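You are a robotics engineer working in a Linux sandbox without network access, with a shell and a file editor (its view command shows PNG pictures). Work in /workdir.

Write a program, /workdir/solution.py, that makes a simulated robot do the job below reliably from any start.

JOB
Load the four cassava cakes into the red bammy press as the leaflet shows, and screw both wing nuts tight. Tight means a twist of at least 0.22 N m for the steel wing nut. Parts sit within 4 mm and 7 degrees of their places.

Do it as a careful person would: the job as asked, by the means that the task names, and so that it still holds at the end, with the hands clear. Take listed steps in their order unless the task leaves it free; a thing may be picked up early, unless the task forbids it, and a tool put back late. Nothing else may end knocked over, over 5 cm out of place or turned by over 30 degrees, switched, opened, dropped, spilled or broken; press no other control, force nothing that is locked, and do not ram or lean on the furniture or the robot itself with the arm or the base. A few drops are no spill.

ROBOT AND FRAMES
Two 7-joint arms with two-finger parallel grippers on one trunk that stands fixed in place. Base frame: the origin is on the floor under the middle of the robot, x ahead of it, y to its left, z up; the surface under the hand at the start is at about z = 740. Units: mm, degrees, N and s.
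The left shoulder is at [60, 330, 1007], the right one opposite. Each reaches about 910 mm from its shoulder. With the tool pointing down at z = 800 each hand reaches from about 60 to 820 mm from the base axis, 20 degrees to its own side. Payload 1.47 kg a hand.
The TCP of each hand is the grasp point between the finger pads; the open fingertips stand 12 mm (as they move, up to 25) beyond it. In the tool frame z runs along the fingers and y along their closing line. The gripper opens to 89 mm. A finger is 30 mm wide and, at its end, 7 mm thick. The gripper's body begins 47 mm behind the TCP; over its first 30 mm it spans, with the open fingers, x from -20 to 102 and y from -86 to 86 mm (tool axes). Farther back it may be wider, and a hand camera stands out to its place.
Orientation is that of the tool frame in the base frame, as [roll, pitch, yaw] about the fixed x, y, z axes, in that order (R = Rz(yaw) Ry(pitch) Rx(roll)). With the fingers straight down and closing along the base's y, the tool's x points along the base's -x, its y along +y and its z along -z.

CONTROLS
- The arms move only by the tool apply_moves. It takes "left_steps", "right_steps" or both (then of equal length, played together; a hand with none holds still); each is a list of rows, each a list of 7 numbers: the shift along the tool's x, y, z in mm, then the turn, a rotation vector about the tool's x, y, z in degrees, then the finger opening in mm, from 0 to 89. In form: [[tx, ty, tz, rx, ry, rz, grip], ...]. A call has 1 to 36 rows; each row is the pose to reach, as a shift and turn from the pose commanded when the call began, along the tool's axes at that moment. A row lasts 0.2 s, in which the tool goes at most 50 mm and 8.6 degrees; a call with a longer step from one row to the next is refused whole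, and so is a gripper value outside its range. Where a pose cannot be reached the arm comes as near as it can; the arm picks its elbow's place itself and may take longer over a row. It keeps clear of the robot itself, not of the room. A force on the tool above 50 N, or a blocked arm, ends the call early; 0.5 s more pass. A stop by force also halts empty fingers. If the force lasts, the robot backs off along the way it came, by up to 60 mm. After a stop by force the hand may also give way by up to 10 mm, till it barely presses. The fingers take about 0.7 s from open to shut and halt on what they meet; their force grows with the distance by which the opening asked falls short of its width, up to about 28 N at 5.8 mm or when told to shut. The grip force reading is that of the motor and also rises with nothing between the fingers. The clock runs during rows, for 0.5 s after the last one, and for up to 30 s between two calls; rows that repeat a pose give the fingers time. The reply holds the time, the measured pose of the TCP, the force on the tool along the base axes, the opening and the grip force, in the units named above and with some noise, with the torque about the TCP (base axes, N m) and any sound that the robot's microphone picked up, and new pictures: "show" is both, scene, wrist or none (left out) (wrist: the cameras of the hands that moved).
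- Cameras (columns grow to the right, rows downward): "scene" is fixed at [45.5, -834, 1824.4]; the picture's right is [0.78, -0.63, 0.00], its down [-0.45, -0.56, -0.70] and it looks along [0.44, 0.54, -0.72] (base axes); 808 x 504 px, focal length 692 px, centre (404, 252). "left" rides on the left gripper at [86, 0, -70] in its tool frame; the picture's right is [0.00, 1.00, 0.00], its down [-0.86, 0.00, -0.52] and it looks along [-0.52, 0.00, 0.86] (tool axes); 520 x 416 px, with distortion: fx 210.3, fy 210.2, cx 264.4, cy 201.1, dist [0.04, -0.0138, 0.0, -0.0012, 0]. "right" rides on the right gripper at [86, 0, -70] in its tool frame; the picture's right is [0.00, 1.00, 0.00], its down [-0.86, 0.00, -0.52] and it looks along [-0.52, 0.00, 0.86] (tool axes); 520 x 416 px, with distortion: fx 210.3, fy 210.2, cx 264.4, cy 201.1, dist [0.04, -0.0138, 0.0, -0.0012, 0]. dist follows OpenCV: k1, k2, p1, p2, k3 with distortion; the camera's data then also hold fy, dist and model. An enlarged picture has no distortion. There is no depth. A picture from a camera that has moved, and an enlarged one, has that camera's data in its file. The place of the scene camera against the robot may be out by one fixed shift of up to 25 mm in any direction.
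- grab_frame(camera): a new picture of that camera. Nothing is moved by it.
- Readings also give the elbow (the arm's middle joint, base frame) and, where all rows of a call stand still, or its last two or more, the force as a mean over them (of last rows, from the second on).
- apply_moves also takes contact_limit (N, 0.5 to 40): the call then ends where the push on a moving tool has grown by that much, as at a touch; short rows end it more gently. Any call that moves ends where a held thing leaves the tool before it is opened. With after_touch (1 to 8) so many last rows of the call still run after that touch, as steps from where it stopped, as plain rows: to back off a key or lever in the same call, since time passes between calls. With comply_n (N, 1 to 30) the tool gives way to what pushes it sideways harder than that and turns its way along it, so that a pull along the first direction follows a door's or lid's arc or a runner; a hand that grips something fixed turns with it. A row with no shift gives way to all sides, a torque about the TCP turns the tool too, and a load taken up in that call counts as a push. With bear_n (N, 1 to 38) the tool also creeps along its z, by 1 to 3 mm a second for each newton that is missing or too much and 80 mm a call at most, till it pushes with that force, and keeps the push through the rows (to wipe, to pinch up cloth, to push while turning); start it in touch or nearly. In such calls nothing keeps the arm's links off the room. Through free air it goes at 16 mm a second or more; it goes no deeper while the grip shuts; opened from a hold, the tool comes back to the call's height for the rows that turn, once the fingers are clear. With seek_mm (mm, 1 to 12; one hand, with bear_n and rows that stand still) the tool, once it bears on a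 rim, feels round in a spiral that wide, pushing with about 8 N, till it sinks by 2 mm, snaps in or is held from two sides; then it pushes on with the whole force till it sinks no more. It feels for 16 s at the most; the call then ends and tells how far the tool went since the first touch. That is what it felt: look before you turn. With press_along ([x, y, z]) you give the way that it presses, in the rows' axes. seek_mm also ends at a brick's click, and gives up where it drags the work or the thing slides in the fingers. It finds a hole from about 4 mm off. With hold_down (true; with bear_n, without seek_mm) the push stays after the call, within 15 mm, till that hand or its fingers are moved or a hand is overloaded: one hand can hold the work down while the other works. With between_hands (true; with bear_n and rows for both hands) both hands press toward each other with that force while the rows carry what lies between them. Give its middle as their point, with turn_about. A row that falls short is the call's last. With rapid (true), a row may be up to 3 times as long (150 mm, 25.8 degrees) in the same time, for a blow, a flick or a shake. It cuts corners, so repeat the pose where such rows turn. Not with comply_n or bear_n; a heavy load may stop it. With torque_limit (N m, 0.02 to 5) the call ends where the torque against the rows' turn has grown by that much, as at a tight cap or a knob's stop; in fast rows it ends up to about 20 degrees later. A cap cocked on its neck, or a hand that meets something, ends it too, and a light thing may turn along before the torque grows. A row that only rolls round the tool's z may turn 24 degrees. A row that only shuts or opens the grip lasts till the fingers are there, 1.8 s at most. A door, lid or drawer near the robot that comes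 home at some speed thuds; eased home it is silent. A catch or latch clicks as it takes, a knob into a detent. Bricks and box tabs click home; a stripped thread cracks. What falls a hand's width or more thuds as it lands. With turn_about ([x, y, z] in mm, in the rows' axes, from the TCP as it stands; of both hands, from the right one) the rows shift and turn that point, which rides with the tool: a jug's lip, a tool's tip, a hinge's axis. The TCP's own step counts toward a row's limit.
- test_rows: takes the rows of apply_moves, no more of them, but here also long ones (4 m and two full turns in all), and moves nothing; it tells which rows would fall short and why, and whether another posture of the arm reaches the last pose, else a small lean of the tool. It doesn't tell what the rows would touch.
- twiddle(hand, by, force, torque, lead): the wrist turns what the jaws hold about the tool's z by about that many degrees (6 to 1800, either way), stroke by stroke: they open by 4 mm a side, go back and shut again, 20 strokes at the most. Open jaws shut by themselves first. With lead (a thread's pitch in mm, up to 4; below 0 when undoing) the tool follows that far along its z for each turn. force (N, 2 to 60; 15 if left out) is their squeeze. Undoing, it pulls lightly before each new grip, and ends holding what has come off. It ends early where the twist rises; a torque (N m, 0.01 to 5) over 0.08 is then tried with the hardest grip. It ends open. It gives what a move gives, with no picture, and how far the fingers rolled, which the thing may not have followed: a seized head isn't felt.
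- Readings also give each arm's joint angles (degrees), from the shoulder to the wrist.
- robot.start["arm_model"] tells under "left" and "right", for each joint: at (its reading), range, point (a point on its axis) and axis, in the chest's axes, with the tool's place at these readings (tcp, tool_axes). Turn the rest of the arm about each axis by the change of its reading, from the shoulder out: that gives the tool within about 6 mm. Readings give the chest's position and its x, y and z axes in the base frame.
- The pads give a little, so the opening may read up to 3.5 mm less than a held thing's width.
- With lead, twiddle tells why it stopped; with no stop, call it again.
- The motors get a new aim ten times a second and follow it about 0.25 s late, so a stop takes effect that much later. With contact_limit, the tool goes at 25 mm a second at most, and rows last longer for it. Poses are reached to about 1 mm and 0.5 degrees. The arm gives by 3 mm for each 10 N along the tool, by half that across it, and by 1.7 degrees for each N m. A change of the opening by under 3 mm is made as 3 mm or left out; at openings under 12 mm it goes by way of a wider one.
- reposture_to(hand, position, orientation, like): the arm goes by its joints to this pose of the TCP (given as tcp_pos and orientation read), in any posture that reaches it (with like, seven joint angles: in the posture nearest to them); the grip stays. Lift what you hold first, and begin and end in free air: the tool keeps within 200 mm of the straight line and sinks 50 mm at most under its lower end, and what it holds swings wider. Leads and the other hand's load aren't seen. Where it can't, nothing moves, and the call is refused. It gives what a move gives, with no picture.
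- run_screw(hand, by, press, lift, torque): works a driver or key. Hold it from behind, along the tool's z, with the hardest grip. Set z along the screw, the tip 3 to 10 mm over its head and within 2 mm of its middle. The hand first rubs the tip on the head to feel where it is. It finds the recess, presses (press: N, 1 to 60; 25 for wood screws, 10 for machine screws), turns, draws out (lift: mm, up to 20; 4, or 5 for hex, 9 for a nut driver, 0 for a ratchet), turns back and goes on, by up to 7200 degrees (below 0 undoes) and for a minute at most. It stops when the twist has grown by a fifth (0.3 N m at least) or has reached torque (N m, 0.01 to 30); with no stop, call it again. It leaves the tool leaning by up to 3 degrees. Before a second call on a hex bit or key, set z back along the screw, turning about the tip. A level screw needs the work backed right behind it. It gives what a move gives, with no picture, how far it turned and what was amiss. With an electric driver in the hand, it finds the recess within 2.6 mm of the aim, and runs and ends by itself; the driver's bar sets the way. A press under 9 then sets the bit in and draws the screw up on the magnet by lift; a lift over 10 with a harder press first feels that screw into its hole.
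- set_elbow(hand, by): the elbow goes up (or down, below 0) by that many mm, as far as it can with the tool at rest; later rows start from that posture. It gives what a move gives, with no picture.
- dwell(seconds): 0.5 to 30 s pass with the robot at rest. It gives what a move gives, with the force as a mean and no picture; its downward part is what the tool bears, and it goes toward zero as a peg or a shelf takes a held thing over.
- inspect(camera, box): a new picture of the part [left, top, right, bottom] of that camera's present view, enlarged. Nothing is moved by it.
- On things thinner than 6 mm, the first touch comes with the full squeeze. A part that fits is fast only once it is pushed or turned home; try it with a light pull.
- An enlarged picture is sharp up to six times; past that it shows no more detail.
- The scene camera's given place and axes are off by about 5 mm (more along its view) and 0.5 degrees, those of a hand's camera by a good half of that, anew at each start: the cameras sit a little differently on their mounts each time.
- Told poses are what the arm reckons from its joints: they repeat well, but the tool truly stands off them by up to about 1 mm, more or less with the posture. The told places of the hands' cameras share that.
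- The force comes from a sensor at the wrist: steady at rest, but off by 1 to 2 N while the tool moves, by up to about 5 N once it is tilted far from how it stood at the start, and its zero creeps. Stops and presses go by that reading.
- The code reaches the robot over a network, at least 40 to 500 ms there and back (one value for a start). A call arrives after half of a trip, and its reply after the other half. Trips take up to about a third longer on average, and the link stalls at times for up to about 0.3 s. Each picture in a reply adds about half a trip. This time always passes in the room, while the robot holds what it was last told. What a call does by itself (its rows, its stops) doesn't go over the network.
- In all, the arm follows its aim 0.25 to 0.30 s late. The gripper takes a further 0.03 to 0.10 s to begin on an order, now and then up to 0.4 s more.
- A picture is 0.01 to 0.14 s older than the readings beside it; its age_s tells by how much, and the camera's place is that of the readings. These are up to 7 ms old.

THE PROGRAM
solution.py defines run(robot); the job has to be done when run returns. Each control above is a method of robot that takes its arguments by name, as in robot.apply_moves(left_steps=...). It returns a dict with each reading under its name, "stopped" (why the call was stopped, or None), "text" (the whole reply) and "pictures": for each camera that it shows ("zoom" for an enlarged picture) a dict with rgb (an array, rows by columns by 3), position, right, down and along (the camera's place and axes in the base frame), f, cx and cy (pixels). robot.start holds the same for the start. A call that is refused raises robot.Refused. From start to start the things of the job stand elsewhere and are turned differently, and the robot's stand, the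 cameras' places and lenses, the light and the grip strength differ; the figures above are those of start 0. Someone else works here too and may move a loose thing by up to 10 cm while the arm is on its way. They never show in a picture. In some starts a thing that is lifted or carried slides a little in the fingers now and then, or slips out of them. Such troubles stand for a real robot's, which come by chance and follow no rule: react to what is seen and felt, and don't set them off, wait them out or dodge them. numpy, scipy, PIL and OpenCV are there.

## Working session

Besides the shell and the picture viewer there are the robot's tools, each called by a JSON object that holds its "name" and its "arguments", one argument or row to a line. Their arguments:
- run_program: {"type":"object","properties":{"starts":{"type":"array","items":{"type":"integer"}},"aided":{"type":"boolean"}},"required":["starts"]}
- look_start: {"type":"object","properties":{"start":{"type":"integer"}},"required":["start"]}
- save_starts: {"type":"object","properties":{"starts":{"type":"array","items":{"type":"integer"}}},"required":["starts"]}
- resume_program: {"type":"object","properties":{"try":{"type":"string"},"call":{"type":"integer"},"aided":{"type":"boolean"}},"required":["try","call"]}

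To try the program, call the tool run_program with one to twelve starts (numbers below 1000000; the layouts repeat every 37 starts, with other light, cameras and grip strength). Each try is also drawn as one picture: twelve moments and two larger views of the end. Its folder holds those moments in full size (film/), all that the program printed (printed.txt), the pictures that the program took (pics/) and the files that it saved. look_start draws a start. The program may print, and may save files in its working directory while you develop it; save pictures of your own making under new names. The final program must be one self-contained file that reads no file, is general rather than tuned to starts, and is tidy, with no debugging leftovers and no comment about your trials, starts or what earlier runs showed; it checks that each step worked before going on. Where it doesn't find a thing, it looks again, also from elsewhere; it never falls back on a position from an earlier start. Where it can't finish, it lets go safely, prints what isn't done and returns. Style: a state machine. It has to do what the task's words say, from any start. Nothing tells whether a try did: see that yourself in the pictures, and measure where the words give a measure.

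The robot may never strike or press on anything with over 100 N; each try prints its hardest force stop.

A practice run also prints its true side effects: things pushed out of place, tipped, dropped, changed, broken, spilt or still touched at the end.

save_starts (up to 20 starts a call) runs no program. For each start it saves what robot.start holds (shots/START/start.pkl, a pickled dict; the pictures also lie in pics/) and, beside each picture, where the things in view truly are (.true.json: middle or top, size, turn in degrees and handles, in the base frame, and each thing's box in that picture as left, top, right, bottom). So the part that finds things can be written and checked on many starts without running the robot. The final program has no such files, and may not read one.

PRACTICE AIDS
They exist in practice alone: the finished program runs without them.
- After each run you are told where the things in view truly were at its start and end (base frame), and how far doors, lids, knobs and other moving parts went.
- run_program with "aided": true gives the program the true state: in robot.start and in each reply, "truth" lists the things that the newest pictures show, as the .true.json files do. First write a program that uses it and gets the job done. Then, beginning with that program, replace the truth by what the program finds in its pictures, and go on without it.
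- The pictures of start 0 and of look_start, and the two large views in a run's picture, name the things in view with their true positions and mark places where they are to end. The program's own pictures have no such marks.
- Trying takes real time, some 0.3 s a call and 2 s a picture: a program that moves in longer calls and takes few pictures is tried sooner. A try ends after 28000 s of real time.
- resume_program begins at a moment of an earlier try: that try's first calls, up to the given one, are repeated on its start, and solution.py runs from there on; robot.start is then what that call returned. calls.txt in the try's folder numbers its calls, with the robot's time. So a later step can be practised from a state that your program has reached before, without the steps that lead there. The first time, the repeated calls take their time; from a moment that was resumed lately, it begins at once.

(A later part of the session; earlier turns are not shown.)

```bash
cd /workdir; cat src/g_job.py
```

```text
# ---------------------------------------------------------------- the job

# Places on the table over which the hands look, and the halves of the picture that they enlarge.
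SURVEY = {"left": ((470, 260), (770, 220)), "right": ((480, -130), (780, -170), (720, -540), (460, -520))}
SURVEY_TWISTS = ((18.0, 25.0), (310.0, 320.0), (50.0, 65.0), (160.0, 180.0, 200.0))
TILES = ((10, 15, 270, 223), (250, 15, 510, 223))
ANY_TWIST = np.arange(40.0, 321.0, 20.0)

# Heights of a cake's top over where it should be: the range of a flat one, and the least of one on the rim.
CAKE_FLAT, CAKE_ON_RIM, NUDGES = (-4.5, 2.5), 28.0, 3
# How far over its seat a part's foot may stop and still be in.
SEATING = {"ring": 3.0, "cake": 3.5, "plunger": 5.0, "bar": 4.0, "nut": 1.8}
# If it stops higher than this, the hand feels round for the hole.
FEELING = {**SEATING, "cake": np.inf, "nut": 0.6}
# A nut is turned by its hub; it may slip by the backlash before the pads meet its wings.
HUB, NUT_OPENING, BACKLASH = 18.0, 52.0, 24.0
# The twist (N m) at which the nuts are left, and the most that is used to draw a high bar home or to slacken a nut.
TIGHT, TIGHTEST, LOOSENING = 0.5, 0.8, 1.1
# A nut that gets tight this far over its place shows that the bar hangs on the stud; it is eased down so often.
HANGING, EASINGS = 1.7, 3
# A part that shifts in the fingers more often than this is put down and taken anew.
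REPLANS = 2
# The job is given up after so many steps in which no part has gone in.
PATIENCE = 70


class Job:
    """The state machine: each state does one step and gives the name of the next."""

    def __init__(self, robot):
        self.robot, self.world, readings = robot, World(), dict(robot.start)
        self.hands = [Hand(robot, name, readings, self.world) for name in ("right", "left")]
        self.planner = Planner(self.world, self.hands)
        self.hand, self.move, self.held = self.hands[0], None, None
        self.focus, self.lost, self.wedged = None, None, None
        self.surveys, self.steps, self.misses, self.replans, self.nudges, self.easings = 0, 0, 0, 0, 0, 0
        self.verified, self.emptied, self.run_down, self.tight = set(), set(), set(), set()
        self.torque, self.reviewed = TIGHT, False

    def run(self, state="prepare"):
        while state:
            stage(self, state)  #dev
            self.steps += 1
            try:
                state = getattr(self, state)() if self.steps < PATIENCE + 20 * (self.held is not None) else None
            except (Trouble, self.robot.Refused, ValueError, LookupError) as trouble:
                print(f"Step '{state}' did not work out: {trouble}")
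                note("TROUBLE", trouble)  #dev
                self.misses += 1
                state = "recover" if state != "recover" else "choose" if self.held is None else "let_go"
        self.finish()

    def use(self, hand):
        """Gives this hand the table to itself."""
        for other in self.hands:
            if other is not hand:
                other.park()
        if hand.winding > 60:
            hand.park()
        self.hand = hand

    def seat(self, part):
        """Books a part as being in its place."""
        self.world.parts = [other for other in self.world.parts
                            if other.slot is not None or np.linalg.norm(other.middle - part.middle) > 15] + [part]
        self.steps, self.nudges, self.planner.spoilt = 0, 0, []

    def prepare(self):
        """Brings both arms from wherever they start into their usual posture."""
        for hand in self.hands:
            hand.park()
        return "survey"

    # Finding

    def survey(self):
        """Looks over the whole table, and measures the cameras on the press the first time."""
        views, twists = [], SURVEY_TWISTS[self.surveys % len(SURVEY_TWISTS)]
        self.steps += 12
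        for hand in reversed(self.hands):
            self.use(hand)
            for point in SURVEY[hand.name]:
                pose = hand.viewpoint(np.array([*point, TABLE]), 420, twists, 10)
                if pose:
                    hand.travel(pose, 89)
                    views += [(hand, hand.view(tile)) for tile in TILES]
        self.surveys += 1
        if not all(hand.calibrated for hand in self.hands):
            self.world.find_fixtures([view for _, view in views])
            if "press" not in self.world.fixtures:
                return "survey"
            self.world.find_bar([view for _, view in views])
            for hand in self.hands:
                if not hand.calibrated:
                    self.use(hand)
                    hand.calibrate(0.7 if any(other.calibrated for other in self.hands) else 8)
                    note("calibrated", hand.name, hand.calibrated, hand.correction, self.world.press.p)  #dev
        views = [view.correct(hand.correction) for hand, view in views]
        self.world.find_fixtures(views)
        self.world.find_bar(views)
        for view in views:
            self.world.observe(view)
        for kind in set(self.world.missing()) - {"bar"}:
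            for view in views:
                self.world.find_small_things(view, kind)
            if kind in self.world.missing():
                self.world.find_propped(views, kind)
        note("missing", self.world.missing(), " ".join(f"{p.kind[0]}{p.middle[:2].round().astype(int)}{round(p.pose.lean)}" for p in self.world.loose()))  #dev
        return "choose"

    def watch(self, point, distance, radius, twists):
        """A picture of this point, by the hand in use if it can get to a place for it."""
        for hand in sorted(self.hands, key=lambda hand: hand is not self.hand):
            pose = hand.viewpoint(point, distance, twists)
            if pose:
                self.use(hand)
                hand.travel(pose, 89)
                return hand.look(point, radius)
        return None

    def search(self):
        """Looks round the place where a part was lost, from up to three sides."""
        kind, twists, views = self.lost, ANY_TWIST, []
        for distance, radius in ((400, 330),) * 2 if kind == "bar" else ((230, 125), (330, 190), (230, 125)):
            view = self.watch(self.focus, distance, radius, twists) if len(twists) else None
            if view is None:
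                continue
            views.append(view)
            twists = twists[np.abs(twists - self.hand.twist) > 70]
            draw(view, SHAPES["press"], self.world.press)  #dev
            for slot in self.world.free_slots(kind) if kind == self.next_kind() else ():
                part = self.world.in_slot(view, kind, slot)
                if part:
                    self.seat(part)
            if kind == "bar":
                self.world.find_bar([view])
            self.world.observe(view)
            if kind != "bar":
                self.world.find_small_things(view, kind)
            note("missing", self.world.missing())  #dev
            if kind not in self.world.missing():
                return "choose"
        if kind != "bar":
            self.world.find_propped(views, kind)
        for slot in self.world.open_slots(kind) if kind == "cake" == self.next_kind() and self.nudges < NUDGES else ():
            if any(self.world.filled(view, slot) for view in views):
                self.wedged = slot
                return "nudge"
        return "choose"

    def next_kind(self):
        return next((kind for kind in COUNT if self.world.free_slots(kind)), None)

    def surplus(self):
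        """The kind that has just filled its slots, if one of its parts is still seen lying about."""
        kinds = [kind for kind in COUNT if self.world.seated(kind)][-1:]
        return next((kind for kind in kinds if kind not in self.verified | {"bar", "nut"}
                     and self.world.loose(kind) and not self.world.free_slots(kind)), None)

    def verify(self):
        """Looks into each slot of the kind with a part too many, and forgets the parts that are not there."""
        self.lost = self.surplus()
        for slot, part in self.world.seated(self.lost).items():
            view = self.watch(part.middle, 230, 50, ANY_TWIST)
            if view and not (self.world.filled(view, slot) if self.lost == "cake"
                             else self.world.in_slot(view, self.lost, slot)):
                self.world.parts.remove(part)
                self.focus = part.middle
        if self.world.free_slots(self.lost):
            return "search"
        self.verified.add(self.lost)
        return "choose"

    def choose(self):
        kind = self.next_kind()
        if self.surplus():
            return "verify"
        if kind is None:
            return "screw"
        self.move = self.planner.clearing(kind)
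        if self.move is None and self.in_the_way():
            return "unload"
        self.move = self.move or self.planner.plan(kind)
        if self.move is None:
            return "survey"
        self.misses, self.replans = 0, 0
        note("move", self.move.part.kind, self.move.hand.name, self.move.slot, round(self.move.cost), self.move.part.middle, round(self.move.part.pose.lean), "tilt", round(180 - self.move.pick.lean), round(180 - self.move.place.lean))  #dev
        return "fetch"

    def in_the_way(self):
        """The slots, not emptied before, whose rings stand close to a stray; near and empty ones first."""
        rings = {} if self.world.seated("bar") else self.world.seated("ring")
        gaps = [(flat_distance(ring.middle, stray.middle), slot)
                for slot, ring in rings.items() for stray in self.world.strays() if slot not in self.emptied]
        cakes = self.world.seated("cake")
        return [slot for gap, slot in sorted(gaps, key=lambda pair: pair[0] + 15 * (pair[1] in cakes)) if gap < 62]

    def unload(self):
        """Books a ring that keeps the fingers from a stray, and what it holds, as parts to be taken off."""
        slot = self.in_the_way()[0]
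        self.emptied.add(slot)
        for part in self.world.parts:
            part.slot = None if part.slot == slot else part.slot
        self.steps = 0
        return "choose"

    # Moving a part

    def fetch(self):
        """Looks at the part from close by, and takes it."""
        move, hand, part = self.move, self.move.hand, self.move.part
        self.focus, self.lost = part.middle, part.kind
        if is_round(part.kind, part.pose):
            part.pose = Pose(part.pose.p, about_z(heading(move.pick.R[:, 1]) - 90))
        self.planner.spoilt.append(move.pick)
        self.use(hand)
        if part.kind == "bar" and move.slot is not None:
            self.sight_studs()
        hand.travel(move.pick.raised(HOVER), move.opening)
        before, part.sharpness = part.pose, 0.0
        view = hand.look(part.middle, 180 if part.kind == "bar" else 95)
        self.world.observe(view)
        draw(view, part.shape, part.pose)  #dev
        if part.last_view is not view:
            note("pick shift [0 0 0] False")  #dev
            self.world.parts = [other for other in self.world.parts if other is not part]
            return "search" if part.kind in self.world.missing() else "choose"
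        change = turn_vector(part.pose.R @ before.R.T)
        pick = move.pick.turned(about_z(change[2]), self.focus).shifted(part.middle - self.focus)
        pick = pick.raised(np.clip(move.pick.p[2] - pick.p[2], -2, 2))
        around, above = hand.gaps(pick.p[None], pick.R[None], move.opening, part)
        note("pick shift", pick.p - move.pick.p, change.round(), "gap", round(around.min(), 1))  #dev
        if around.min() < 0 or above.min() < -0.5 or flat_norm(change) > 12 or abs(change[2]) > 15:
            return "choose"
        hand.go_straight(pick.raised(42))
        hand.settle(pick.raised(42), 0.7)
        if hand.lower(pick, 6, 4) > 2:
            raise Trouble(f"the fingers met something on their way to the {part.kind}")
        if part.kind == "cake":
            hand.pinch(move.width)
        else:
            hand.set_opening(move.width - 9, rows=3)
        self.world.parts.remove(part)
        as_planned = hand.gripping and (-9 if part.kind == "cake" else -6) < hand.read("opening") - move.width < 3
        if not as_planned and not (part.kind == "nut" and not part.upright and hand.snatch()):
            raise Trouble(f"the fingers missed the {part.kind}")
        across, self.move = hand.pose.R[:, 1], move._replace(pick=pick)
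        self.held = hand.pose.inverse() @ part.pose.shifted(across * dot(hand.pose.p - pick.p, across))
        return "carry"

    def sight_studs(self):
        """Measures the studs from where the hand is going to hold the bar, which will hide them."""
        hand, press, shifts = self.hand, self.world.press, []
        hand.travel(self.move.place.raised(50), 89)
        studs = sorted((press((x, 0, STUD_TOP - TABLE)) for x in STUDS), key=lambda stud: flat_distance(stud, hand.pose.p))
        for stud in studs:
            view = hand.look(stud - 25 * UP, 40)
            screens = self.world.screens(stud, but=[SHAPES["press"]])
            shape = SHAPES["stud from above" if angle_between(view.eye - stud, UP) < 12 else "stud"]
            fit = view.locate(shape, [Pose(stud)], 7, (3, 3, 0.01, 0.01, 0.01, 0.01), screens)
            note("stud", round(fit.quality, 2), fit.count, fit.pose.p - stud)  #dev
            draw(view, shape, fit.pose, screens)  #dev
            if fit.quality < 0.5:
                break
            shifts.append(fit.pose.p - stud)
        if shifts:
            along = studs[1] - studs[0]
            angle = wrap(heading(along + shifts[-1] - shifts[0]) - heading(along))
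            self.world.fixtures["press"] = press.turned(about_z(angle), studs[0]).shifted(shifts[0] * (1, 1, 0))

    def carry(self):
        """Takes the part over its goal; under the bar it leaves what room it can for an end that sags."""
        hand, move, part = self.hand, self.move, self.move.part
        foot = (move.place @ self.held).p[2]
        goal = move.place.raised(50 if move.slot is None else RIM[part.kind] + 26 - foot)
        rooms = (60, 45, 30, 15) if part.kind == "bar" and not self.misses else ()
        room = next((room for room in rooms if hand.slack(goal.raised(room).p, goal.R) > 0), 0)
        load = self.held(skin(part.shape.solids, 12))
        hand.travel(goal.raised(room), load=np.vstack([load, load - room * UP @ goal.R]))
        return "set_down" if move.slot is None else "set_in"

    def fit_held(self):
        """A picture of the held part, and the fit of its outline."""
        hand, kind = self.hand, self.move.part.kind
        tool, shape = hand.pose, SHAPES["squeezed cake" if kind == "cake" else kind]
        expected, freedom = tool @ self.held, (3, 0.7, 3, 1.5, 6, 0.1 if kind == "cake" else 2)
        if kind == "bar":
            view = hand.look(expected((np.sign(expected.local(tool.p)[0]) * 125, 0, 0)), 80)
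        else:
            view = hand.look(expected(shape.middle) - 14 * UP, 56)
        fit = view.fit(shape, expected, freedom, frame=tool.R, reaches=FAR[1:])
< truncated lines 292-327 >
...    return None
        seat = self.world.slot_pose(kind, slot)
        if kind not in ("ring", "nut"):
            return seat
        shape, start = SHAPES["seat" if kind == "ring" else "stud"], Pose([*seat.p[:2], RIM[kind]])
        screens += [(part.shape, part.pose) for part in self.world.parts if part.slot is not None]
        fit = view.locate(shape, [start], 5, (3, 3, 0.8, 0.01, 0.01, 0.01), screens)
        note("target", round(fit.quality, 2), fit.count, fit.pose.p - start.p)  #dev
        draw(view, shape, fit.pose, screens, True)  #dev
        return seat.shifted(fit.pose.p - start.p) if fit.quality > FAIR_FIT else seat

    def change_goal(self, to_slot):
        self.replans += 1
        self.move = self.planner.replan(self.move, self.held, to_slot and self.replans <= REPLANS)
        note("new goal", self.move.slot, self.move.place.p, round(180 - self.move.place.lean))  #dev
        return "carry"

    def set_in(self):
        """Lines the part up with its place by one picture of both, and lowers it gently."""
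        hand, move, kind = self.hand, self.move, self.move.part.kind
        view, shifted = self.measure_held()
        if shifted or view is None:
            return self.change_goal(shifted)
        seat = self.measure_seat(view)
        if seat is None:
            self.world.parts = [part for part in self.world.parts if (part.kind, part.slot) != ("ring", move.slot)]
            return self.change_goal(False)
        held = stood_up(hand.pose @ self.held)
        yaw = wrap(2 * (heading(seat.R[:, 0]) - heading(held.R[:, 0]))) / 2 if kind == "bar" else 0.0
        place = Pose(seat.p, about_z(yaw) @ held.R) @ self.held.inverse()
        entry = place.raised(RIM[kind] + 3 - FOOT[kind])
        hand.go_straight(entry, 6)
        hand.settle(entry)
        self.insert(kind, place, max(0.0, FINGER_FLOOR[kind] - lowest_finger(place, move.width)))
        return "release"

    def insert(self, kind, place, lift):
        """Lowers the hand to its place, or to that much over it; sways and feels round where the part catches."""
        hand, (force, step) = self.hand, {"cake": (2.5, 0.7), "nut": (4, 0.7)}.get(kind, (4, 1.5))

        def height():
            return hand.pose.p[2] - place.p[2] - lift

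        def sway():
            hand.wiggle()
            hand.lower(hand.pose.raised(-2 - height()), force, step)
            note("wiggled: off", hand.pose.p - place.p)  #dev

        hand.lower(place.raised(lift or -2), force, step)
        note("lowered: off", hand.pose.p - place.raised(lift).p, "lift", round(lift, 1))  #dev
        if kind in ("ring", "plunger") and height() > FEELING[kind]:
            sway()
        if height() > FEELING[kind]:
            hand.seek(4)
            note("sought: off", hand.pose.p - place.raised(lift).p)  #dev
        if kind == "bar" and height() < 2 * SEATING[kind]:
            sway()
        if height() > SEATING[kind]:
            raise Trouble(f"the {kind} does not go in")
        if kind == "plunger" and height() < -3:
            # The fingertips must not open inside the ring.
            hand.go_straight(place.raised(lift), 3)

    def set_down(self):
        """Puts the part on the table, to be taken again in a better way."""
        hand, move, part = self.hand, self.move, self.move.part
        view, shifted = self.measure_held()
        if shifted or view is None:
            return self.change_goal(False) if shifted and self.replans <= 2 * REPLANS else "let_go"
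        held = move.place @ self.held
        floor = self.world.floor(held.p)
        height = min(held(part.shape.corners)[:, 2].min(), lowest_finger(move.place, move.width) - 1.5) - floor
        hand.go_straight(move.place.raised(7 - height), 12)
        hand.lower(move.place.raised(-0.5 - height), 3, 1.0)
        held = hand.pose @ self.held
        pose = part.shape.resting(stood_up(held).R if held.lean < 42 else held.R, held(part.shape.middle), floor)
        self.world.parts.append(Part(part.kind, pose))
        return "release"

    def let_go(self):
        """Lowers a part that it cannot see, or can take nowhere, onto whatever is under it."""
        hand = self.hand
        self.move = self.move._replace(slot=None)
        hand.lower(hand.pose.raised(TABLE + 2 - lowest_finger(hand.pose, self.move.width)), 3, 3)
        return "release"

    def release(self):
        """Opens in two steps for a cake, and widely round a nut that sits loosely on its stud."""
        hand, move = self.hand, self.move
        self.focus = (hand.pose @ self.held)(move.part.shape.middle)
        width = max(move.width, hand.read("opening"))
        for gap in {"cake": (2, 8), "nut": (8 if move.slot is None else 30,)}.get(move.part.kind, (8,)):
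            hand.set_opening(width + gap)
        self.held, start = None, hand.pose
        hand.go(straight(start, start.raised(12), 4) + straight(start.raised(12), start.raised(60), 16))
        return "check"

    def check(self):
        """Looks whether the part has stayed where it was let go."""
        kind, slot = self.move.part.kind, self.move.slot
        if slot is None:
            self.world.observe(self.hand.look(self.focus, 95))
            return "search" if kind in self.world.missing() else "choose"
        seat = self.world.slot_pose(kind, slot)
        view = self.hand.look(seat(SHAPES[kind].middle), 200 if kind == "bar" else 50)
        part = self.world.in_slot(view, kind, slot)
        if part:
            self.seat(part)
            return "choose"
        if kind == "cake" and self.world.filled(view, slot):
            self.wedged = slot
            return "nudge"
        return "search"

    def nudge(self):
        """Feels how high a cake lies in its ring and rubs a wedged one flat; one that stays on edge is a stray."""
        seat = self.world.slot_pose("cake", self.wedged)
        flat = FOOT["plunger"] + fingertip(0)
        hand, over = self.planner.upright_stance(Pose([*seat.p[:2], flat + 42], tool_axes(0.0, 0.0)), ALL_ROUND, 20)
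        self.focus, self.lost = seat.p, "cake"
        self.nudges += 1
        self.use(hand)
        hand.travel(over, 0)
        hand.settle(over)
        for force in (3.0, 3.5, 4.0, 4.0, None):
            hand.lower(over.raised(-49), 2, 0.7)
            height = hand.pose.p[2] - flat
            note("nudged: height", round(height, 1))  #dev
            if not force or not CAKE_FLAT[1] < height < CAKE_ON_RIM:
                break
            hand.rub(Pose([*over.p[:2], hand.pose.p[2]], over.R), force)
            hand.go_straight(Pose([*over.p[:2], hand.pose.p[2] + 5], over.R), 3)
        hand.go_straight(over.raised(15), 12)
        hand.set_opening(70)
        if CAKE_FLAT[0] < height <= CAKE_FLAT[1]:
            self.seat(Part("cake", seat, slot=self.wedged))
            return "choose"
        if self.nudges > 1 and CAKE_FLAT[1] < height < CAKE_ON_RIM:
            on_edge = SHAPES["cake"].resting(turn([90, 0, 0]), seat.p, PLATE_TOP)
            self.world.parts.append(Part("cake", on_edge, propped=True))
            return "choose"
        return "search"

    def recover(self):
        """Draws back; tries again with a part that is still in the fingers, or else looks for it."""
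        hand = self.hand
        if self.holding():
            self.planner.spoilt.append(self.move.place)
            hand.follow(straight(hand.pose, hand.pose.raised(np.clip(940 - hand.pose.p[2], 1, 32)), 6))
            if self.misses > 4:
                return "let_go"
            return self.change_goal(False) if self.misses >= 2 else "carry"
        if self.held is not None:
            self.focus, self.held = (hand.pose @ self.held).p * (1, 1, 0) + PLATE_TOP * UP, None
        if hand.asked < 80:
            hand.set_opening(max(hand.asked, hand.read("opening")) + 12)
        hand.follow(straight(hand.pose, hand.pose.raised(np.clip(940 - hand.pose.p[2], 10, HOVER)), 10))
        return "search" if self.lost in self.world.missing() else "choose"

    # Screwing

    def measure_nut(self, slot):
        """Finds how a nut is turned and how far down its stud it has come."""
        nut = self.world.seated("nut")[slot]
        view = self.hand.look(nut.middle, 40)
        poses = [Pose(nut.pose.p, about_z(angle)).raised(rise) for angle in range(0, 180, 4) for rise in (-4, -2, 0, 2, 4)]
        fit = view.locate(nut.shape, poses, 5, (1.5, 1.5, 3, 2, 2, 20))
        note("nut", slot, round(fit.quality, 2), fit.count, fit.pose.p, round(heading(fit.pose.R[:, 0])), "lean", round(fit.pose.lean, 1))  #dev
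        draw(view, nut.shape, fit.pose)  #dev
        if fit.quality < FAIR_FIT:
            self.world.parts.remove(nut)
            self.focus, self.lost = nut.middle, "nut"
            raise Trouble("the nut is not on its stud")
        nut.pose = stood_up(fit.pose)
        return nut.pose.p[2]

    def over_nut(self, nut):
        """The hand, and its pose, whose pads close on the nut's hub with the wings between them."""
        tool = Pose(nut.pose.p + (5 + fingertip(HUB)) * UP, tool_axes(heading(nut.pose.R[:, 0]), 0.0))
        return self.planner.upright_stance(tool, np.array([0.0, 180.0]), NUT_OPENING, nut)

    def turn_nut(self, slot, height, step, torque, way=1):
        """Screws a nut down (way 1) or up (-1) to this height by half turns; gives the angle if it gets tight before."""
        nut = self.world.seated("nut")[slot]
        hand, tool = self.over_nut(nut)
        self.use(hand)
        hand.travel(tool.raised(45), NUT_OPENING)
        wanted = way * (self.measure_nut(slot) - height) / THREAD_PITCH * 360
        tool = min((Pose(nut.pose.p + (5 + fingertip(HUB)) * UP, tool_axes(heading(nut.pose.R[:, 0]) + half, 0.0))
                    for half in (0, 180)), key=lambda pose: pose.gap(hand.pose)[1])
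        hand.go_straight(tool.raised(24), 10)
        hand.settle(tool.raised(24), 0.7)
        if hand.lower(tool, 5, 3) > 2:
            raise Trouble("the fingers met something on their way to the nut")
        turned, tight = 0.0, False
        while not tight and turned < wanted - 10:
            if turned:
                hand.roll(-180 * way, 22.5, torque)
                hand.settle(Pose(tool.p - way * THREAD_PITCH * turned / 360 * UP, hand.pose.R), 0.9)
            hand.set_opening(HUB - 9)
            if not -4 < hand.read("opening") - HUB < 8:
                raise Trouble("the fingers missed the nut")
            before = hand.twist
            tight = hand.roll(way * np.clip(100 + way * hand.side * (before - 180), 15, wanted - turned + 5), step, torque)
            turned += abs(hand.twist - before) + 0.1
            hand.set_opening(NUT_OPENING)
        note("turned", round(turned), "of", round(wanted), tight)  #dev
        nut.pose = nut.pose.raised(-way * THREAD_PITCH * turned / 360)
        hand.go_straight(hand.pose.raised(45), 10)
        self.measure_nut(slot)
        return turned if tight else None

    def screw(self):
        """Runs both nuts down until they are nearly on the bar, so that it stays level."""
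        for slot in sorted(set(self.world.seated("nut")) - self.run_down, reverse=self.hand.side > 0):
            self.turn_nut(slot, BAR_TOP + 2.5, 22.5, 0.7 * TIGHT)
            self.run_down.add(slot)
        return "tighten"

    def nut_heights(self):
        return {slot: nut.pose.p[2] for slot, nut in self.world.seated("nut").items()}

    def tighten(self):
        """Tightens the nuts evenly and in turn, until neither gives any more and the bar is home."""
        heights = self.nut_heights()
        slot = max(set(heights) - self.tight, key=heights.get)
        even = np.clip(min(heights.values()) - 0.7, BAR_TOP - 4, BAR_TOP + 0.2)
        self.steps += 1
        turned = self.turn_nut(slot, BAR_TOP - 4 if self.tight else even, 5, self.torque)
        if turned is None:
            self.tight = set()
            return "tighten"
        heights = self.nut_heights()
        if heights[slot] > BAR_TOP + HANGING and self.easings < EASINGS:
            self.tight, self.easings = set(), self.easings + 1
            return "ease"
        self.tight = {slot} | (self.tight if turned < BACKLASH + 25 else set())
        if len(self.tight) < len(heights):
            return "tighten"
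        if max(heights.values()) > BAR_TOP + 0.7 and self.torque < TIGHTEST:
            self.tight, self.torque = set(), TIGHTEST
            return "tighten"
        self.tight = {slot for slot, height in heights.items() if height < BAR_TOP + HANGING}
        return "review"

    def ease(self):
        """Slackens both nuts, and sways the end of the bar that hangs on its stud until it drops."""
        heights, press = self.nut_heights(), self.world.press
        for slot in sorted(heights, key=heights.get):
            self.turn_nut(slot, max(heights[slot] + 0.5, BAR_TOP + 2.5), 5, LOOSENING, way=-1)
        height, _, width = HOLD["bar"]
        point = press((np.sign(STUDS[max(heights, key=heights.get)]) * 66, 0, FOOT["bar"] + height + 2 - TABLE))
        tool = grip_pose(point, heading(press.R[:, 0]), 0, FOOT["bar"] + 4, width)
        hand, tool = self.planner.upright_stance(tool, np.array([0.0, 180.0]), width + 14, self.world.seated("bar")[0])
        self.use(hand)
        hand.travel(tool.raised(50), width + 14)
        if hand.lower(tool, 5, 3) < 2:
            hand.set_opening(width - 9, rows=3)
            hand.wiggle()
            hand.set_opening(width + 14)
        hand.go_straight(tool.raised(50), 12)
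        return "tighten"

    def review(self):
        """Draws back to where the hand's camera sees the whole press, and checks the bar."""
        hand, middle = self.hands[0], self.world.slot_pose("bar", 0).p
        self.use(hand)
        hand.travel(hand.viewpoint(middle, 350, np.arange(230.0, 311, 20)) or hand.parking, 89)
        self.reviewed = self.world.in_slot(hand.look(middle, 200), "bar", 0) is not None
        return None

    def finish(self):
        """Tells what is not done, and in that case takes the hands out of the way."""
        undone = [f"{kind} {slot + 1} is not in its place" for kind in COUNT for slot in self.world.free_slots(kind)]
        undone += [f"nut {slot + 1} is not down and tight" for slot in range(COUNT["nut"]) if slot not in self.tight]
        if not undone:
            print("The press is loaded and both nuts are tight" + ("." if self.reviewed else "; the last look was unclear."))
            return
        print("Not done: " + "; ".join(undone) + ".")
        for hand in self.hands:
            try:
                if hand is self.hand and self.held is not None:
                    self.let_go()
                hand.set_opening(max(hand.asked, hand.read("opening") + 10))
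                hand.park()
            except (Trouble, self.robot.Refused) as trouble:
                print(f"The {hand.name} arm stays where it is: {trouble}")


def run(robot):
    Job(robot).run()
```

```bash
cd /workdir; sed -n 255,292p runs/068_start8053/log.txt | cut -c1-260
```

```text
[155] r apply 2  t302 [594.1, -311.9, 831.4] [-179.8, 0.1, 120.3] F [0.1, 0.1, -0.3] op 38.0 38.4 2.3 q [-6, 22, 9, 112, -5, 46, -115] 
[156] r apply 2  t303 [593.3, -310.8, 831.7] [179.9, 0.6, 120.8] F [0.3, 0.4, 0.0] op 38.0 38.4 1.6 q [-6, 22, 9, 113, -6, 46, -115] 
[157] r apply 14 {'contact_limit': 2.5} t306 [594.2, -312.0, 822.6] [179.9, 0.5, 120.1] F [0.2, 0.1, -0.2] op 38.0 38.4 2.1 q [-6, 23, 9, 113, -6, 45, -114] 
[157] # lowered: off [ 0.41 -0.49  0.42] lift 29.4
[157] == release real 367
[158] r apply 1  t307 [594.2, -312.0, 822.7] [179.9, 0.5, 120.1] F [0.1, 0.2, 0.2] op 44.0 44.4 0.0 q [-6, 23, 9, 113, -6, 45, -114] 
[159] r apply 1  t308 [594.2, -312.0, 822.7] [179.9, 0.5, 120.1] F [0.2, 0.0, 0.1] op 50.0 50.4 0.1 q [-6, 23, 9, 113, -6, 45, -114] 
[160] r apply 9  t310 [594.0, -311.7, 882.9] [179.8, 0.5, 120.1] F [0.0, 0.0, -0.2] op 50.0 50.4 0.1 q [-7, 17, 10, 110, -4, 53, -115] 
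[160] == check real 371
[161] r inspect [197, 129, 327, 233]
[161] # target 0.92 185 [-1.41 -0.44  0.48]
[161] # in slot cake 0 0.42 48 [ 0.84 -1.56  0.39] lean 0.1
[161] == nudge real 372
[162] r apply 16  t315 [592.5, -312.5, 848.5] [179.8, -0.1, 30.0] F [0.3, 0.1, 0.1] op 0.0 0.0 17.0 q [4, 20, -2, 112, 1, 48, -29] 
[163] r apply 2  t316 [592.5, -312.5, 848.4] [179.8, -0.1, 30.1] F [0.2, 0.1, 0.1] op 0.0 0.0 17.6 q [4, 20, -2, 112, 1, 48, -29] 
[164] r apply 2  t317 [592.3, -311.5, 848.4] [-179.5, 0.3, 30.1] F [0.1, 0.1, 0.0] op 0.0 0.0 17.1 q [4, 20, -2, 111, 1, 49, -29] 
[165] r apply 2  t318 [592.6, -311.7, 849.6] [179.8, -0.1, 30.1] F [0.1, 0.0, -0.1] op 0.0 0.0 16.6 q [4, 20, -2, 112, 1, 48, -29] 
[166] r apply 36 {'contact_limit': 2} t326 [592.5, -311.8, 824.2] [179.9, -0.1, 30.1] F [0.1, 0.0, 0.0] op 0.0 0.0 17.1 q [4, 22, -2, 113, 1, 45, -29] 
[167] r apply 36 {'contact_limit': 2} t327 [592.7, -311.6, 823.9] [179.9, -0.1, 29.6] F [0.4, 0.1, 0.4] op 0.0 0.0 17.0 q [4, 22, -2, 113, 1, 45, -28] stopped in row 3 (right hand): the force on the tool changed by as much as was asked; the commanded pose now 
[167] # nudged: height 17.3
[168] r apply 24 {'bear_n': 3.0} t332 [591.7, -312.4, 820.9] [-180.0, 0.3, 30.4] F [0.1, 0.3, 2.0] op 0.0 0.0 17.0 q [3, 23, -1, 113, 0, 45, -29] 
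[169] r apply 3  t334 [592.9, -312.6, 825.3] [179.9, -0.2, 29.8] F [0.2, 0.1, -0.2] op 0.0 0.0 16.8 q [3, 22, -1, 113, 0, 45, -28] 
[170] r apply 36 {'contact_limit': 2} t336 [593.1, -311.4, 822.6] [179.9, -0.2, 29.8] F [0.3, -0.1, 0.4] op 0.0 0.0 16.7 q [3, 22, -1, 113, 0, 45, -28] stopped in row 8 (right hand): the force on the tool changed by as much as was asked; the commanded pose now
[170] # nudged: height 16.0
[171] r apply 24 {'bear_n': 3.5} t341 [574.0, -314.8, 806.6] [179.8, -3.2, 14.3] F [-0.1, 1.8, 1.2] op 0.0 0.0 21.8 q [4, 20, -2, 121, 2, 36, -14] stopped in row 24 (right hand): the force on the tool passed its limit at 59 N (the readings are from after the s
[172] r apply 8  t343 [592.3, -313.2, 810.2] [-179.9, 0.8, 31.0] F [0.0, 0.0, 0.0] op 0.0 0.0 17.0 q [2, 24, 0, 112, -1, 44, -29] 
[173] r apply 16 {'contact_limit': 2} t346 [592.0, -311.7, 806.6] [180.0, 0.3, 30.5] F [0.0, 0.2, 0.0] op 0.0 0.0 17.9 q [2, 24, 0, 113, 0, 43, -28] stopped in row 8 (right hand): the force on the tool changed by as much as was asked; the commanded pose now li
[173] # nudged: height 0.0
[174] r apply 6  t348 [593.0, -312.5, 863.4] [179.9, 0.2, 30.0] F [0.2, 0.0, 0.0] op 0.0 0.0 17.2 q [2, 19, 0, 111, 0, 51, -28] 
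[175] r apply 1  t349 [592.8, -312.6, 863.4] [179.9, 0.2, 30.0] F [0.2, 0.0, 0.0] op 70.0 70.1 0.0 q [2, 19, 0, 111, 0, 51, -28] 
[175] == choose real 415
[175] # move plunger right 1 20 [ 675.86 -360.96  760.  ] 0 tilt 5 5
[175] == fetch real 416
[176] r apply 4  t351 [592.8, -312.3, 890.0] [179.9, 0.2, 30.0] F [0.0, 0.0, -0.3] op 70.0 70.1 0.0 q [2, 17, 0, 109, 0, 55, -28] 
[177] r apply 8  t354 [674.7, -362.1, 852.9] [-179.7, -5.0, 30.0] F [0.2, 0.1, 0.0] op 36.0 36.0 0.1 q [-4, 32, 0, 94, 4, 51, -36] 
[178] r inspect [127, 90, 397, 306]
[178] # pick shift [-0.49 -1.37  0.  ] [-0.  0.  0.] gap 8.6
[179] r apply 3  t355 [674.7, -362.7, 825.7] [179.7, -5.0, 30.1] F [0.1, 0.0, 0.0] op 36.0 36.0 0.1 q [-4, 34, 0, 95, 3, 47, -36] 
```

```bash
cd /workdir; cat src/e_hand.py; grep -n '^\[171\]' runs/068_start8053/log.txt | cut -c150-900
```

```text
# ---------------------------------------------------------------- the arms

# From this height on an arm may swing by its joints.
CLEAR_HEIGHT = 1020.0
# How far each finger can move.
WHOLE_STROKE = 45


class Trouble(Exception):
    """A step did not work out; the job looks again and goes on from what it then sees."""


class NoWay(Trouble):
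    """An arm has found no free way to its goal, and has not moved."""


def tool_axes(yaw, tilt):
    """Fingers down with the camera trailing the heading yaw; tilt leans the fingers toward it."""
    return about_z(yaw) @ turn(np.multiply.outer(tilt, [0.0, -1.0, 0.0])) @ np.diag([-1.0, 1.0, -1.0])


def straight(start, end, step):
    """Poses along the straight way from one pose to another, at most step mm apart."""
    vector = turn_vector(start.R.T @ end.R)
    count = int(max(np.linalg.norm(end.p - start.p) / step, np.linalg.norm(vector) / min(step, 7))) + 1
    return [Pose(start.p + (end.p - start.p) * s, start.R @ turn(vector * s)) for s in np.arange(1, count + 1) / count]


class Hand:
    """One arm with its gripper and camera."""

    def __init__(self, robot, name, readings, world):
        self.robot, self.name, self.readings, self.world = robot, name, readings, world
        self.side = 1 if name == "left" else -1
        self.shoulder = np.add(readings["chest position"], (60, 330 * self.side, 0))
        self.asked = min(89.0, self.read("opening"))
        self.correction, self.calibrated = np.zeros(6), False
        place = self.shoulder + (500, 250 * self.side, 50)
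        self.parking = Pose(place, tool_axes(heading(place - self.shoulder) + 90 * self.side, 0.0))

    def read(self, name):
        return self.readings[f"{self.name}_{name}"]

    @property
    def pose(self):
        return Pose(self.read("tcp_pos"), Rotation.from_euler("xyz", self.read("orientation"), degrees=True).as_matrix())

    def command(self, control, **arguments):
        reply = getattr(self.robot, control)(**arguments)
        self.readings.update(reply)
        return reply

    @property
    def gripping(self):
        return self.read("gripper_force") > 0.6

    # Reach

    def posture(self, positions, axes):
        """For tool poses: the wrist and the forearm's end (from the shoulder), the forearm's way, the wrist's inside."""
        z = axes[..., 2]
        wrist = positions - 247 * z - self.shoulder
        forearm = toward(heading(wrist))
        for _ in range(3):
            inward = unit(dot(forearm, z)[..., None] * z - forearm)
            arm = wrist + 76 * inward
            length = np.linalg.norm(arm, axis=-1)
            drop = (np.arccos(np.clip((length ** 2 + 351 ** 2 - 298 ** 2) / (2 * 351 * length), -1, 1))
                    + np.radians(12.7) - np.arcsin(arm[..., 2] / length))[..., None]
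            forearm = toward(heading(arm)) * np.cos(drop) - UP * np.sin(drop)
        return wrist, arm, forearm, inward

    def twist_of(self, positions, axes, joint=None):
        """The tool's yaw against the arm's bearing; like the last joint's angle, it runs from about 0 to 360."""
        if joint is None:
            inward = self.posture(positions, axes)[3]
            joint = self.side * np.degrees(np.arctan2(dot(inward, axes[..., 1]), dot(inward, axes[..., 0]))) % 360
        return joint + wrap(self.side * (heading(axes[..., 1]) - 90 - heading(positions - self.shoulder)) - joint)

    @property
    def twist(self):
        return self.twist_of(self.pose.p, self.pose.R, 180 + self.read("joint angles")[6])

    @property
    def winding(self):
        """How far the upper arm has wound out of the posture with the elbow on top."""
        return abs(self.read("joint angles")[2])

    def slack(self, positions, axes):
        """How far tool poses lie inside the arm's range, in mm or degrees; below 0 is outside."""
        wrist, arm, forearm, inward = self.posture(positions, axes)
        return np.minimum.reduce([
            638 - np.linalg.norm(arm, axis=-1), flat_norm(arm) - 190, flat_norm(wrist + self.shoulder) - 290,
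            3 * (angle_between(axes[..., 0], inward) - 10), 3 * (angle_between(axes[..., 2], forearm) - 18),
            angle_between(inward, toward(heading(wrist))) - 85])

    def gaps(self, positions, axes, opening, without=None, load=None, stroke=0):
        """For each tool pose, the free room round each point of the hand and of its load."""
        points, room = hand_points(round(opening), stroke)
        if load is not None:
            points, room = np.vstack([points, load]), np.r_[room, np.zeros(len(load))]
        cloud = positions[:, None] + points @ np.swapaxes(axes, 1, 2)
        return self.world.distance(cloud, 26, without) - room, cloud[..., 2] - TABLE - room

    # Moving

    def follow(self, poses, **options):
        """Moves through the poses; gives the reason if the robot stopped on the way."""
        poses = list(poses)
        while poses:
            here, rows = self.pose, [np.zeros(6)]
            while poses and len(rows) <= 36:
                row = np.r_[here.local(poses[0].p), turn_vector(here.R.T @ poses[0].R)]
                if len(rows) > 1 and (np.linalg.norm(row[3:]) > 150 or np.linalg.norm(row[3:] - rows[-1][3:]) > 8.5):
                    break
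                rows.append(row)
                poses.pop(0)
            steps = [[*map(float, row), float(self.asked)] for row in rows[1:]]
            stopped = self.command("apply_moves", **{f"{self.name}_steps": steps}, **options)["stopped"]
            if stopped:
                return stopped
        return None

    def go(self, poses):
        """Follows the poses through free air and checks that it has arrived."""
        goal = poses[-1]
        stopped = self.follow([*poses, goal])
        if not stopped and 3 < self.pose.gap(goal)[0] < 20:
            stopped = self.follow([*straight(self.pose, goal, 10), goal])
        distance, angle = self.pose.gap(goal)
        if stopped or distance > 7 or angle > 3:
            raise Trouble(stopped or f"the {self.name} arm fell {distance:.0f} mm and {angle:.0f} degrees short")

    def go_straight(self, goal, step=20):
        self.go(straight(self.pose, goal, step))

    def settle(self, goal, tolerance=0.35):
        """Takes out what is left of the level distance to the goal."""
        for _ in range(3):
            if flat_distance(self.pose.p, goal.p) > tolerance:
                self.go([goal])

    def lower(self, goal, force, step=1.5):
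        """Goes down gently until it is at the goal or meets this force; gives what is left."""
        self.follow(straight(self.pose, goal, step), contact_limit=force)
        return self.pose.p[2] - goal.p[2]

    def seek(self, width):
        """Bears down lightly and feels round in a spiral for the hole under what it holds."""
        down = (-UP @ self.pose.R).tolist()
        self.follow([self.pose] * 2, bear_n=4.5, seek_mm=width, press_along=down)

    def wiggle(self):
        """Bears down a little and sways what it holds, so that it slips off a ledge."""
        pose = self.pose.raised(-1)
        swayed = [pose.turned(about_z(angle), pose.p) for angle in (0.8, -0.8)]
        swayed += [pose.shifted(side * pose.R[:, axis]) for axis in (1, 0) for side in (1.3, -1.3)]
        self.follow([*(pose for pose in swayed for _ in range(3)), pose])

    def rub(self, pose, force):
        """Bears down with this force and twists the fingers to and fro."""
        angles = np.r_[8:48:8, 48:-48:-8, -48:1:8].astype(float)
        self.follow([pose.turned(about_z(angle), pose.p) for angle in angles], bear_n=force)

    def roll(self, by, step, torque):
        """Turns the hand about its axis along the thread; tells whether this torque stopped it."""
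        angles = np.linspace(0, by, min(36, int(abs(by) / step) + 1) + 1)[1:].tolist()
        steps = [[0.0, 0.0, max(0.0, angle) / 360 * THREAD_PITCH, 0.0, 0.0, angle, self.asked] for angle in angles]
        stopped = self.command("apply_moves", **{f"{self.name}_steps": steps}, torque_limit=torque)["stopped"]
        if stopped and "torque" not in stopped:
            raise Trouble(stopped)
        return bool(stopped)

    def set_opening(self, opening, rows=1):
        self.asked = float(np.clip(opening, 0, 89))
        self.follow([self.pose] * rows)

    def pinch(self, width):
        """Shuts on something soft from close by, with about 2 N, and gives it time to settle."""
        for squeeze in (4.0, 5.5):
            for opening in (width + 3, width - squeeze, width - squeeze):
                self.set_opening(opening, rows=3)
            if self.read("gripper_force") > 0.9:
                return

    def snatch(self):
        """Shuts step by step on something that has turned between the fingers; tells whether it is held."""
        for opening in np.arange(2.0, self.asked - 3, 6)[::-1]:
            self.set_opening(opening)
        return self.gripping and self.read("opening") > 8

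    def travel(self, goal, opening=None, load=None):
        """Rises, swings round the shoulder as low as is safe, and sinks to the goal."""
        opening = self.asked if opening is None else opening
        start = self.pose
        way = self.way(start, goal, max(opening, self.read("opening")), load)
        rise = straight(start, way[0], 20) + way[:1] if way[0].p[2] > start.p[2] + 1 else []
        if rise and opening != self.asked:
            self.go(rise)
            rise = []
        self.asked = opening
        sink = way[-1:] + straight(way[-1], goal, 20) if way[-1].p[2] > goal.p[2] + 1 else []
        self.go(rise + way + sink)

    def way(self, start, goal, opening, load):
        def described(pose, twist):
            offset = pose.p - self.shoulder
            yaw = heading(offset) + self.side * twist
            tilt = np.degrees(np.arctan2(pose.axis @ toward(yaw), -pose.axis[2]))
            return np.r_[heading(offset), flat_norm(offset), twist, tilt, turn_vector(tool_axes(yaw, tilt).T @ pose.R)]

        a, b = described(start, self.twist), described(goal, self.twist_of(goal.p, goal.R))
        least = min(0.0, self.slack(start.p, start.R), self.slack(goal.p, goal.R)) - 2
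        fine = np.linspace(0, 1, 400)[:, None]
        early, late, first, middle, last = (np.clip(n * fine - k, 0, 1) for n, k in ((2, 0), (2, 1), (3, 0), (3, 1), (3, 2)))
        # When the twist changes, when the old tilt goes and when the new one comes.
        timings = ((fine, fine, fine), (early, early, early), (late, late, late), (middle, first, last))
        options = sorted((z + 0.2 * bulge + 2 * arch + 8 * timing, z, bulge, arch, timing)
                         for z in np.arange(min(start.p[2], goal.p[2]), 1150, 12)
                         for bulge, arch in product((0, 80, 170), (0, 80)) for timing in range(len(timings)))
        shapes, bow = {}, np.sin(np.pi * fine)
        for _, z, bulge, arch, timing in options:
            if (bulge, timing) not in shapes:
                twisted, gone, come = timings[timing]
                values = (a * (1 - np.hstack([fine, fine, twisted, *[gone] * 4]))
                          + b * np.hstack([fine, fine, twisted, *[come] * 4]))
                radius = values[:, 1:2] - bulge * bow
                axes = tool_axes(values[:, 0] + self.side * values[:, 2], values[:, 3]) @ turn(values[:, 4:])
                shapes[bulge, timing] = self.shoulder + toward(values[:, 0]) * radius, axes
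            positions, axes = shapes[bulge, timing]
            positions[:, 2] = np.linspace(max(z, start.p[2]), max(z, goal.p[2]), len(fine)) + arch * bow[:, 0]
            turned = np.linalg.norm(np.diff(axes, axis=0), axis=(1, 2)) / np.radians(6.5) / np.sqrt(2)
            progress = np.r_[0, np.cumsum(np.maximum(np.linalg.norm(np.diff(positions, axis=0), axis=1) / 32, turned))]
            rows = np.searchsorted(progress, np.linspace(0, progress[-1], int(progress[-1]) + 2)).clip(max=len(fine) - 1)
            positions, axes = positions[rows], axes[rows]
            if self.slack(positions, axes).min() > least:
                around, above = self.gaps(positions, axes, opening, load=load, stroke=WHOLE_STROKE)
                if around.min() > 11 and above.min() > 50:
                    return [Pose(p, R) for p, R in zip(positions, axes)]
        raise NoWay(f"the {self.name} arm has no free way")

    def untangle(self):
        """Brings the joints back to their usual posture, at the parking place."""
        if self.pose.p[2] < CLEAR_HEIGHT:
            self.go_straight(self.pose.raised(CLEAR_HEIGHT + 10 - self.pose.p[2]))
        orientation = Rotation.from_matrix(self.parking.R).as_euler("xyz", degrees=True)
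        self.command("reposture_to", hand=self.name, position=self.parking.p.tolist(),
                     orientation=orientation.tolist(), like=[-27.0, 12.0, 0.0, 85.0, 0.0, 80.0, -90.0])

    def park(self):
        try:
            if self.pose.gap(self.parking)[0] > 10 and not (self.winding > 20 and self.pose.p[2] > CLEAR_HEIGHT):
                self.travel(self.parking)
        except NoWay:
            self.untangle()
        if self.winding > 20:
            self.untangle()

    # Looking

    def view(self, box):
        reply = self.robot.inspect(camera=self.name, box=[int(value) for value in box])
        fingers = Shape(finger_solids(self.read("opening")) + PALM)
        return View(reply["pictures"]["zoom"], self.correction, [(fingers, self.pose)])

    def look(self, point, radius):
        """An enlarged picture of what lies within the radius of this point."""
        there = (self.pose @ Pose(CAMERA_PLACE, CAMERA_AXES)).local(point)
        half = np.array([5, 4]) * np.clip(round(radius * CAMERA_FOCAL / there[2] / 4), 9, 52)
        centre = np.clip((there[:2] / there[2] * CAMERA_FOCAL + CAMERA_CENTRE).round(), half, CAMERA_SIZE - half)
        return self.view([*(centre - half), *(centre + half)])

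    def viewpoint(self, point, distance, twists, slant=20):
        """The easiest pose from which the camera sees the point that far off the tool's axis."""
        twists, tilts = (grid.ravel() for grid in np.meshgrid(twists, np.arange(-30.0, 31, 10)))
        axes = tool_axes(heading(point - self.shoulder) + self.side * twists, tilts)
        positions = point - axes @ (CAMERA_PLACE + distance * turn([0, -slant, 0]) @ UP)
        around, above = self.gaps(positions, axes, 89, stroke=WHOLE_STROKE)
        slack = self.slack(positions, axes)
        costs = np.abs(tilts) + np.maximum(0, 25 - slack) + 0.05 * np.abs(self.twist_of(positions, axes) - self.twist)
        costs[(slack < 0) | (around.min(1) < 12) | (above.min(1) < 55)] = np.inf
        best = costs.argmin()
        return Pose(positions[best], axes[best]) if np.isfinite(costs[best]) else None

    def calibrate(self, trust):
        """Finds how the camera sits on the hand, from the press's drain holes seen from three sides.

        The press's pose is fitted along, within trust (mm) of where it was thought to be.
        """
        press, sightings = self.world.press, []
        point = press([np.clip(press.local(self.shoulder)[0] - 20, -1, 1) * 33, 0, PLATE_TOP - TABLE])
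        for first in (20, 100, 180, 260):
            pose = self.viewpoint(point, 200, np.arange(first, first + 51, 10.0)) if len(sightings) < 3 else None
            if pose:
                self.travel(pose)
                view = self.look(point, 110)
                places, pixels = drain_holes(view, press)
                sightings += [(view, places, pixels)] * (len(places) >= 9)
        if not sightings:
            return

        def moved(x):
            return Pose(press.p + (x[6], x[7], 0), about_z(x[8]) @ press.R)

        def misses(x):
            found = [(view.correct(x[:6]).project(moved(x)(places)) - pixels).ravel() for view, places, pixels in sightings]
            return np.concatenate([*found, 0.7 * x / (4, 4, 4, 0.5, 0.5, 0.5, trust, trust, trust / 8)])

        x = least_squares(misses, np.zeros(9), loss="soft_l1", f_scale=0.5).x
        if np.median(np.abs(misses(x))) < 1:
            self.correction, self.calibrated = x[:6], True
            self.world.fixtures["press"] = moved(x)


] stopped in row 24 (right hand): the force on the tool passed its limit at 59 N (the readings are from after the stop); the commanded pose is now the m
```

```bash
cd /workdir; sed -n 288,330p src/g_job.py; ls runs/068_start8053/ ; ls runs/068_start8053/st | tail -40 | tr '\n' ' '
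```

```text
            view = hand.look(expected((np.sign(expected.local(tool.p)[0]) * 125, 0, 0)), 80)
        else:
            view = hand.look(expected(shape.middle) - 14 * UP, 56)
        fit = view.fit(shape, expected, freedom, frame=tool.R, reaches=FAR[1:])
        if fit.quality < 0.8:
            rolls = (-20, -10, 0, 10, 20) if kind == "nut" else (0,)
            poses = [(expected @ Pose(np.zeros(3), about_z(roll))).turned(turn(pitch * tool.R[:, 1]), tool.p).raised(-drop)
                     for roll, pitch, drop in product(rolls, range(-24, 25, 6), np.arange(-3, 13, 1.5))]
            fit = max(fit, view.locate(shape, poses, 3, freedom, frame=tool.R), key=lambda fit: fit.quality)
        if kind == "bar":
            # Its long edges do not tell how far it has slid along; the holes do.
            slid = [fit.pose @ Pose([x, 0, 0]) for x in range(-14, 15)]
            holes = view.locate(SHAPES["bar holes"], slid, 0, (1, 0.3, 0.01, 0.01, 0.01, 0.01), frame=fit.pose.R)
            fit = view.fit(shape, holes.pose, freedom, frame=tool.R, reaches=(0.7, 0.7)) if holes.quality > 0.4 else fit
        note("held", round(fit.quality, 2), fit.count, tool.local(fit.pose.p) - self.held.p, "lean", round(fit.pose.lean, 1))  #dev
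        draw(view, shape, fit.pose)  #dev
        return view, fit

    def holding(self):
        """Whether a part is in the fingers; a cake is held so lightly that only a picture may tell."""
        return self.held is not None and (
            self.hand.gripping or self.move.part.kind == "cake" and self.fit_held()[1].quality > 0.7)

    def measure_held(self):
        """Finds how the part sits in the fingers; gives the picture (None if unclear) and whether it has shifted."""
        kind, before = self.move.part.kind, self.hand.pose @ self.held
        if not self.holding():
            raise Trouble(f"the {kind} has left the fingers")
        view, fit = self.fit_held()
        if fit.quality < (FAIR_FIT if looks_like(view, kind, fit.pose) else 0.7):
            return None, False
        self.held = self.hand.pose.inverse() @ fit.pose
        return view, angle_between(fit.pose.axis, before.axis) > 6

    def measure_seat(self, view):
        """Where the held part is to sit, as this picture shows its seat, its stud or its ring (None: no ring)."""
        kind, slot = self.move.part.kind, self.move.slot
        screens = [(SHAPES[kind], self.hand.pose @ self.held)]
        if kind in ("cake", "plunger") and not self.world.sight_ring(view, slot, screens):
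            return None
        seat = self.world.slot_pose(kind, slot)
        if kind not in ("ring", "nut"):
            return seat
calls.txt
dbg
film
film.png
log.txt
pics
printed.txt
solution.py
st
truth.txt
157_release.pkl 160_check.pkl 161_nudge.pkl 175_choose.pkl 175_fetch.pkl 181_carry.pkl 182_set_in.pkl 185_release.pkl 187_check.pkl 188_choose.pkl 188_fetch.pkl 193_carry.pkl 194_set_in.pkl 199_release.pkl 201_check.pkl 202_choose.pkl 202_fetch.pkl 208_carry.pkl 209_set_in.pkl 213_release.pkl 215_check.pkl 216_choose.pkl 216_fetch.pkl 221_carry.pkl 222_set_in.pkl 223_carry.pkl 224_set_down.pkl 227_release.pkl 229_check.pkl 230_choose.pkl 230_survey.pkl 254_choose.pkl 254_survey.pkl 275_choose.pkl 275_survey.pkl 295_choose.pkl 295_survey.pkl 315_choose.pkl 315_survey.pkl 339_choose.pkl 
```

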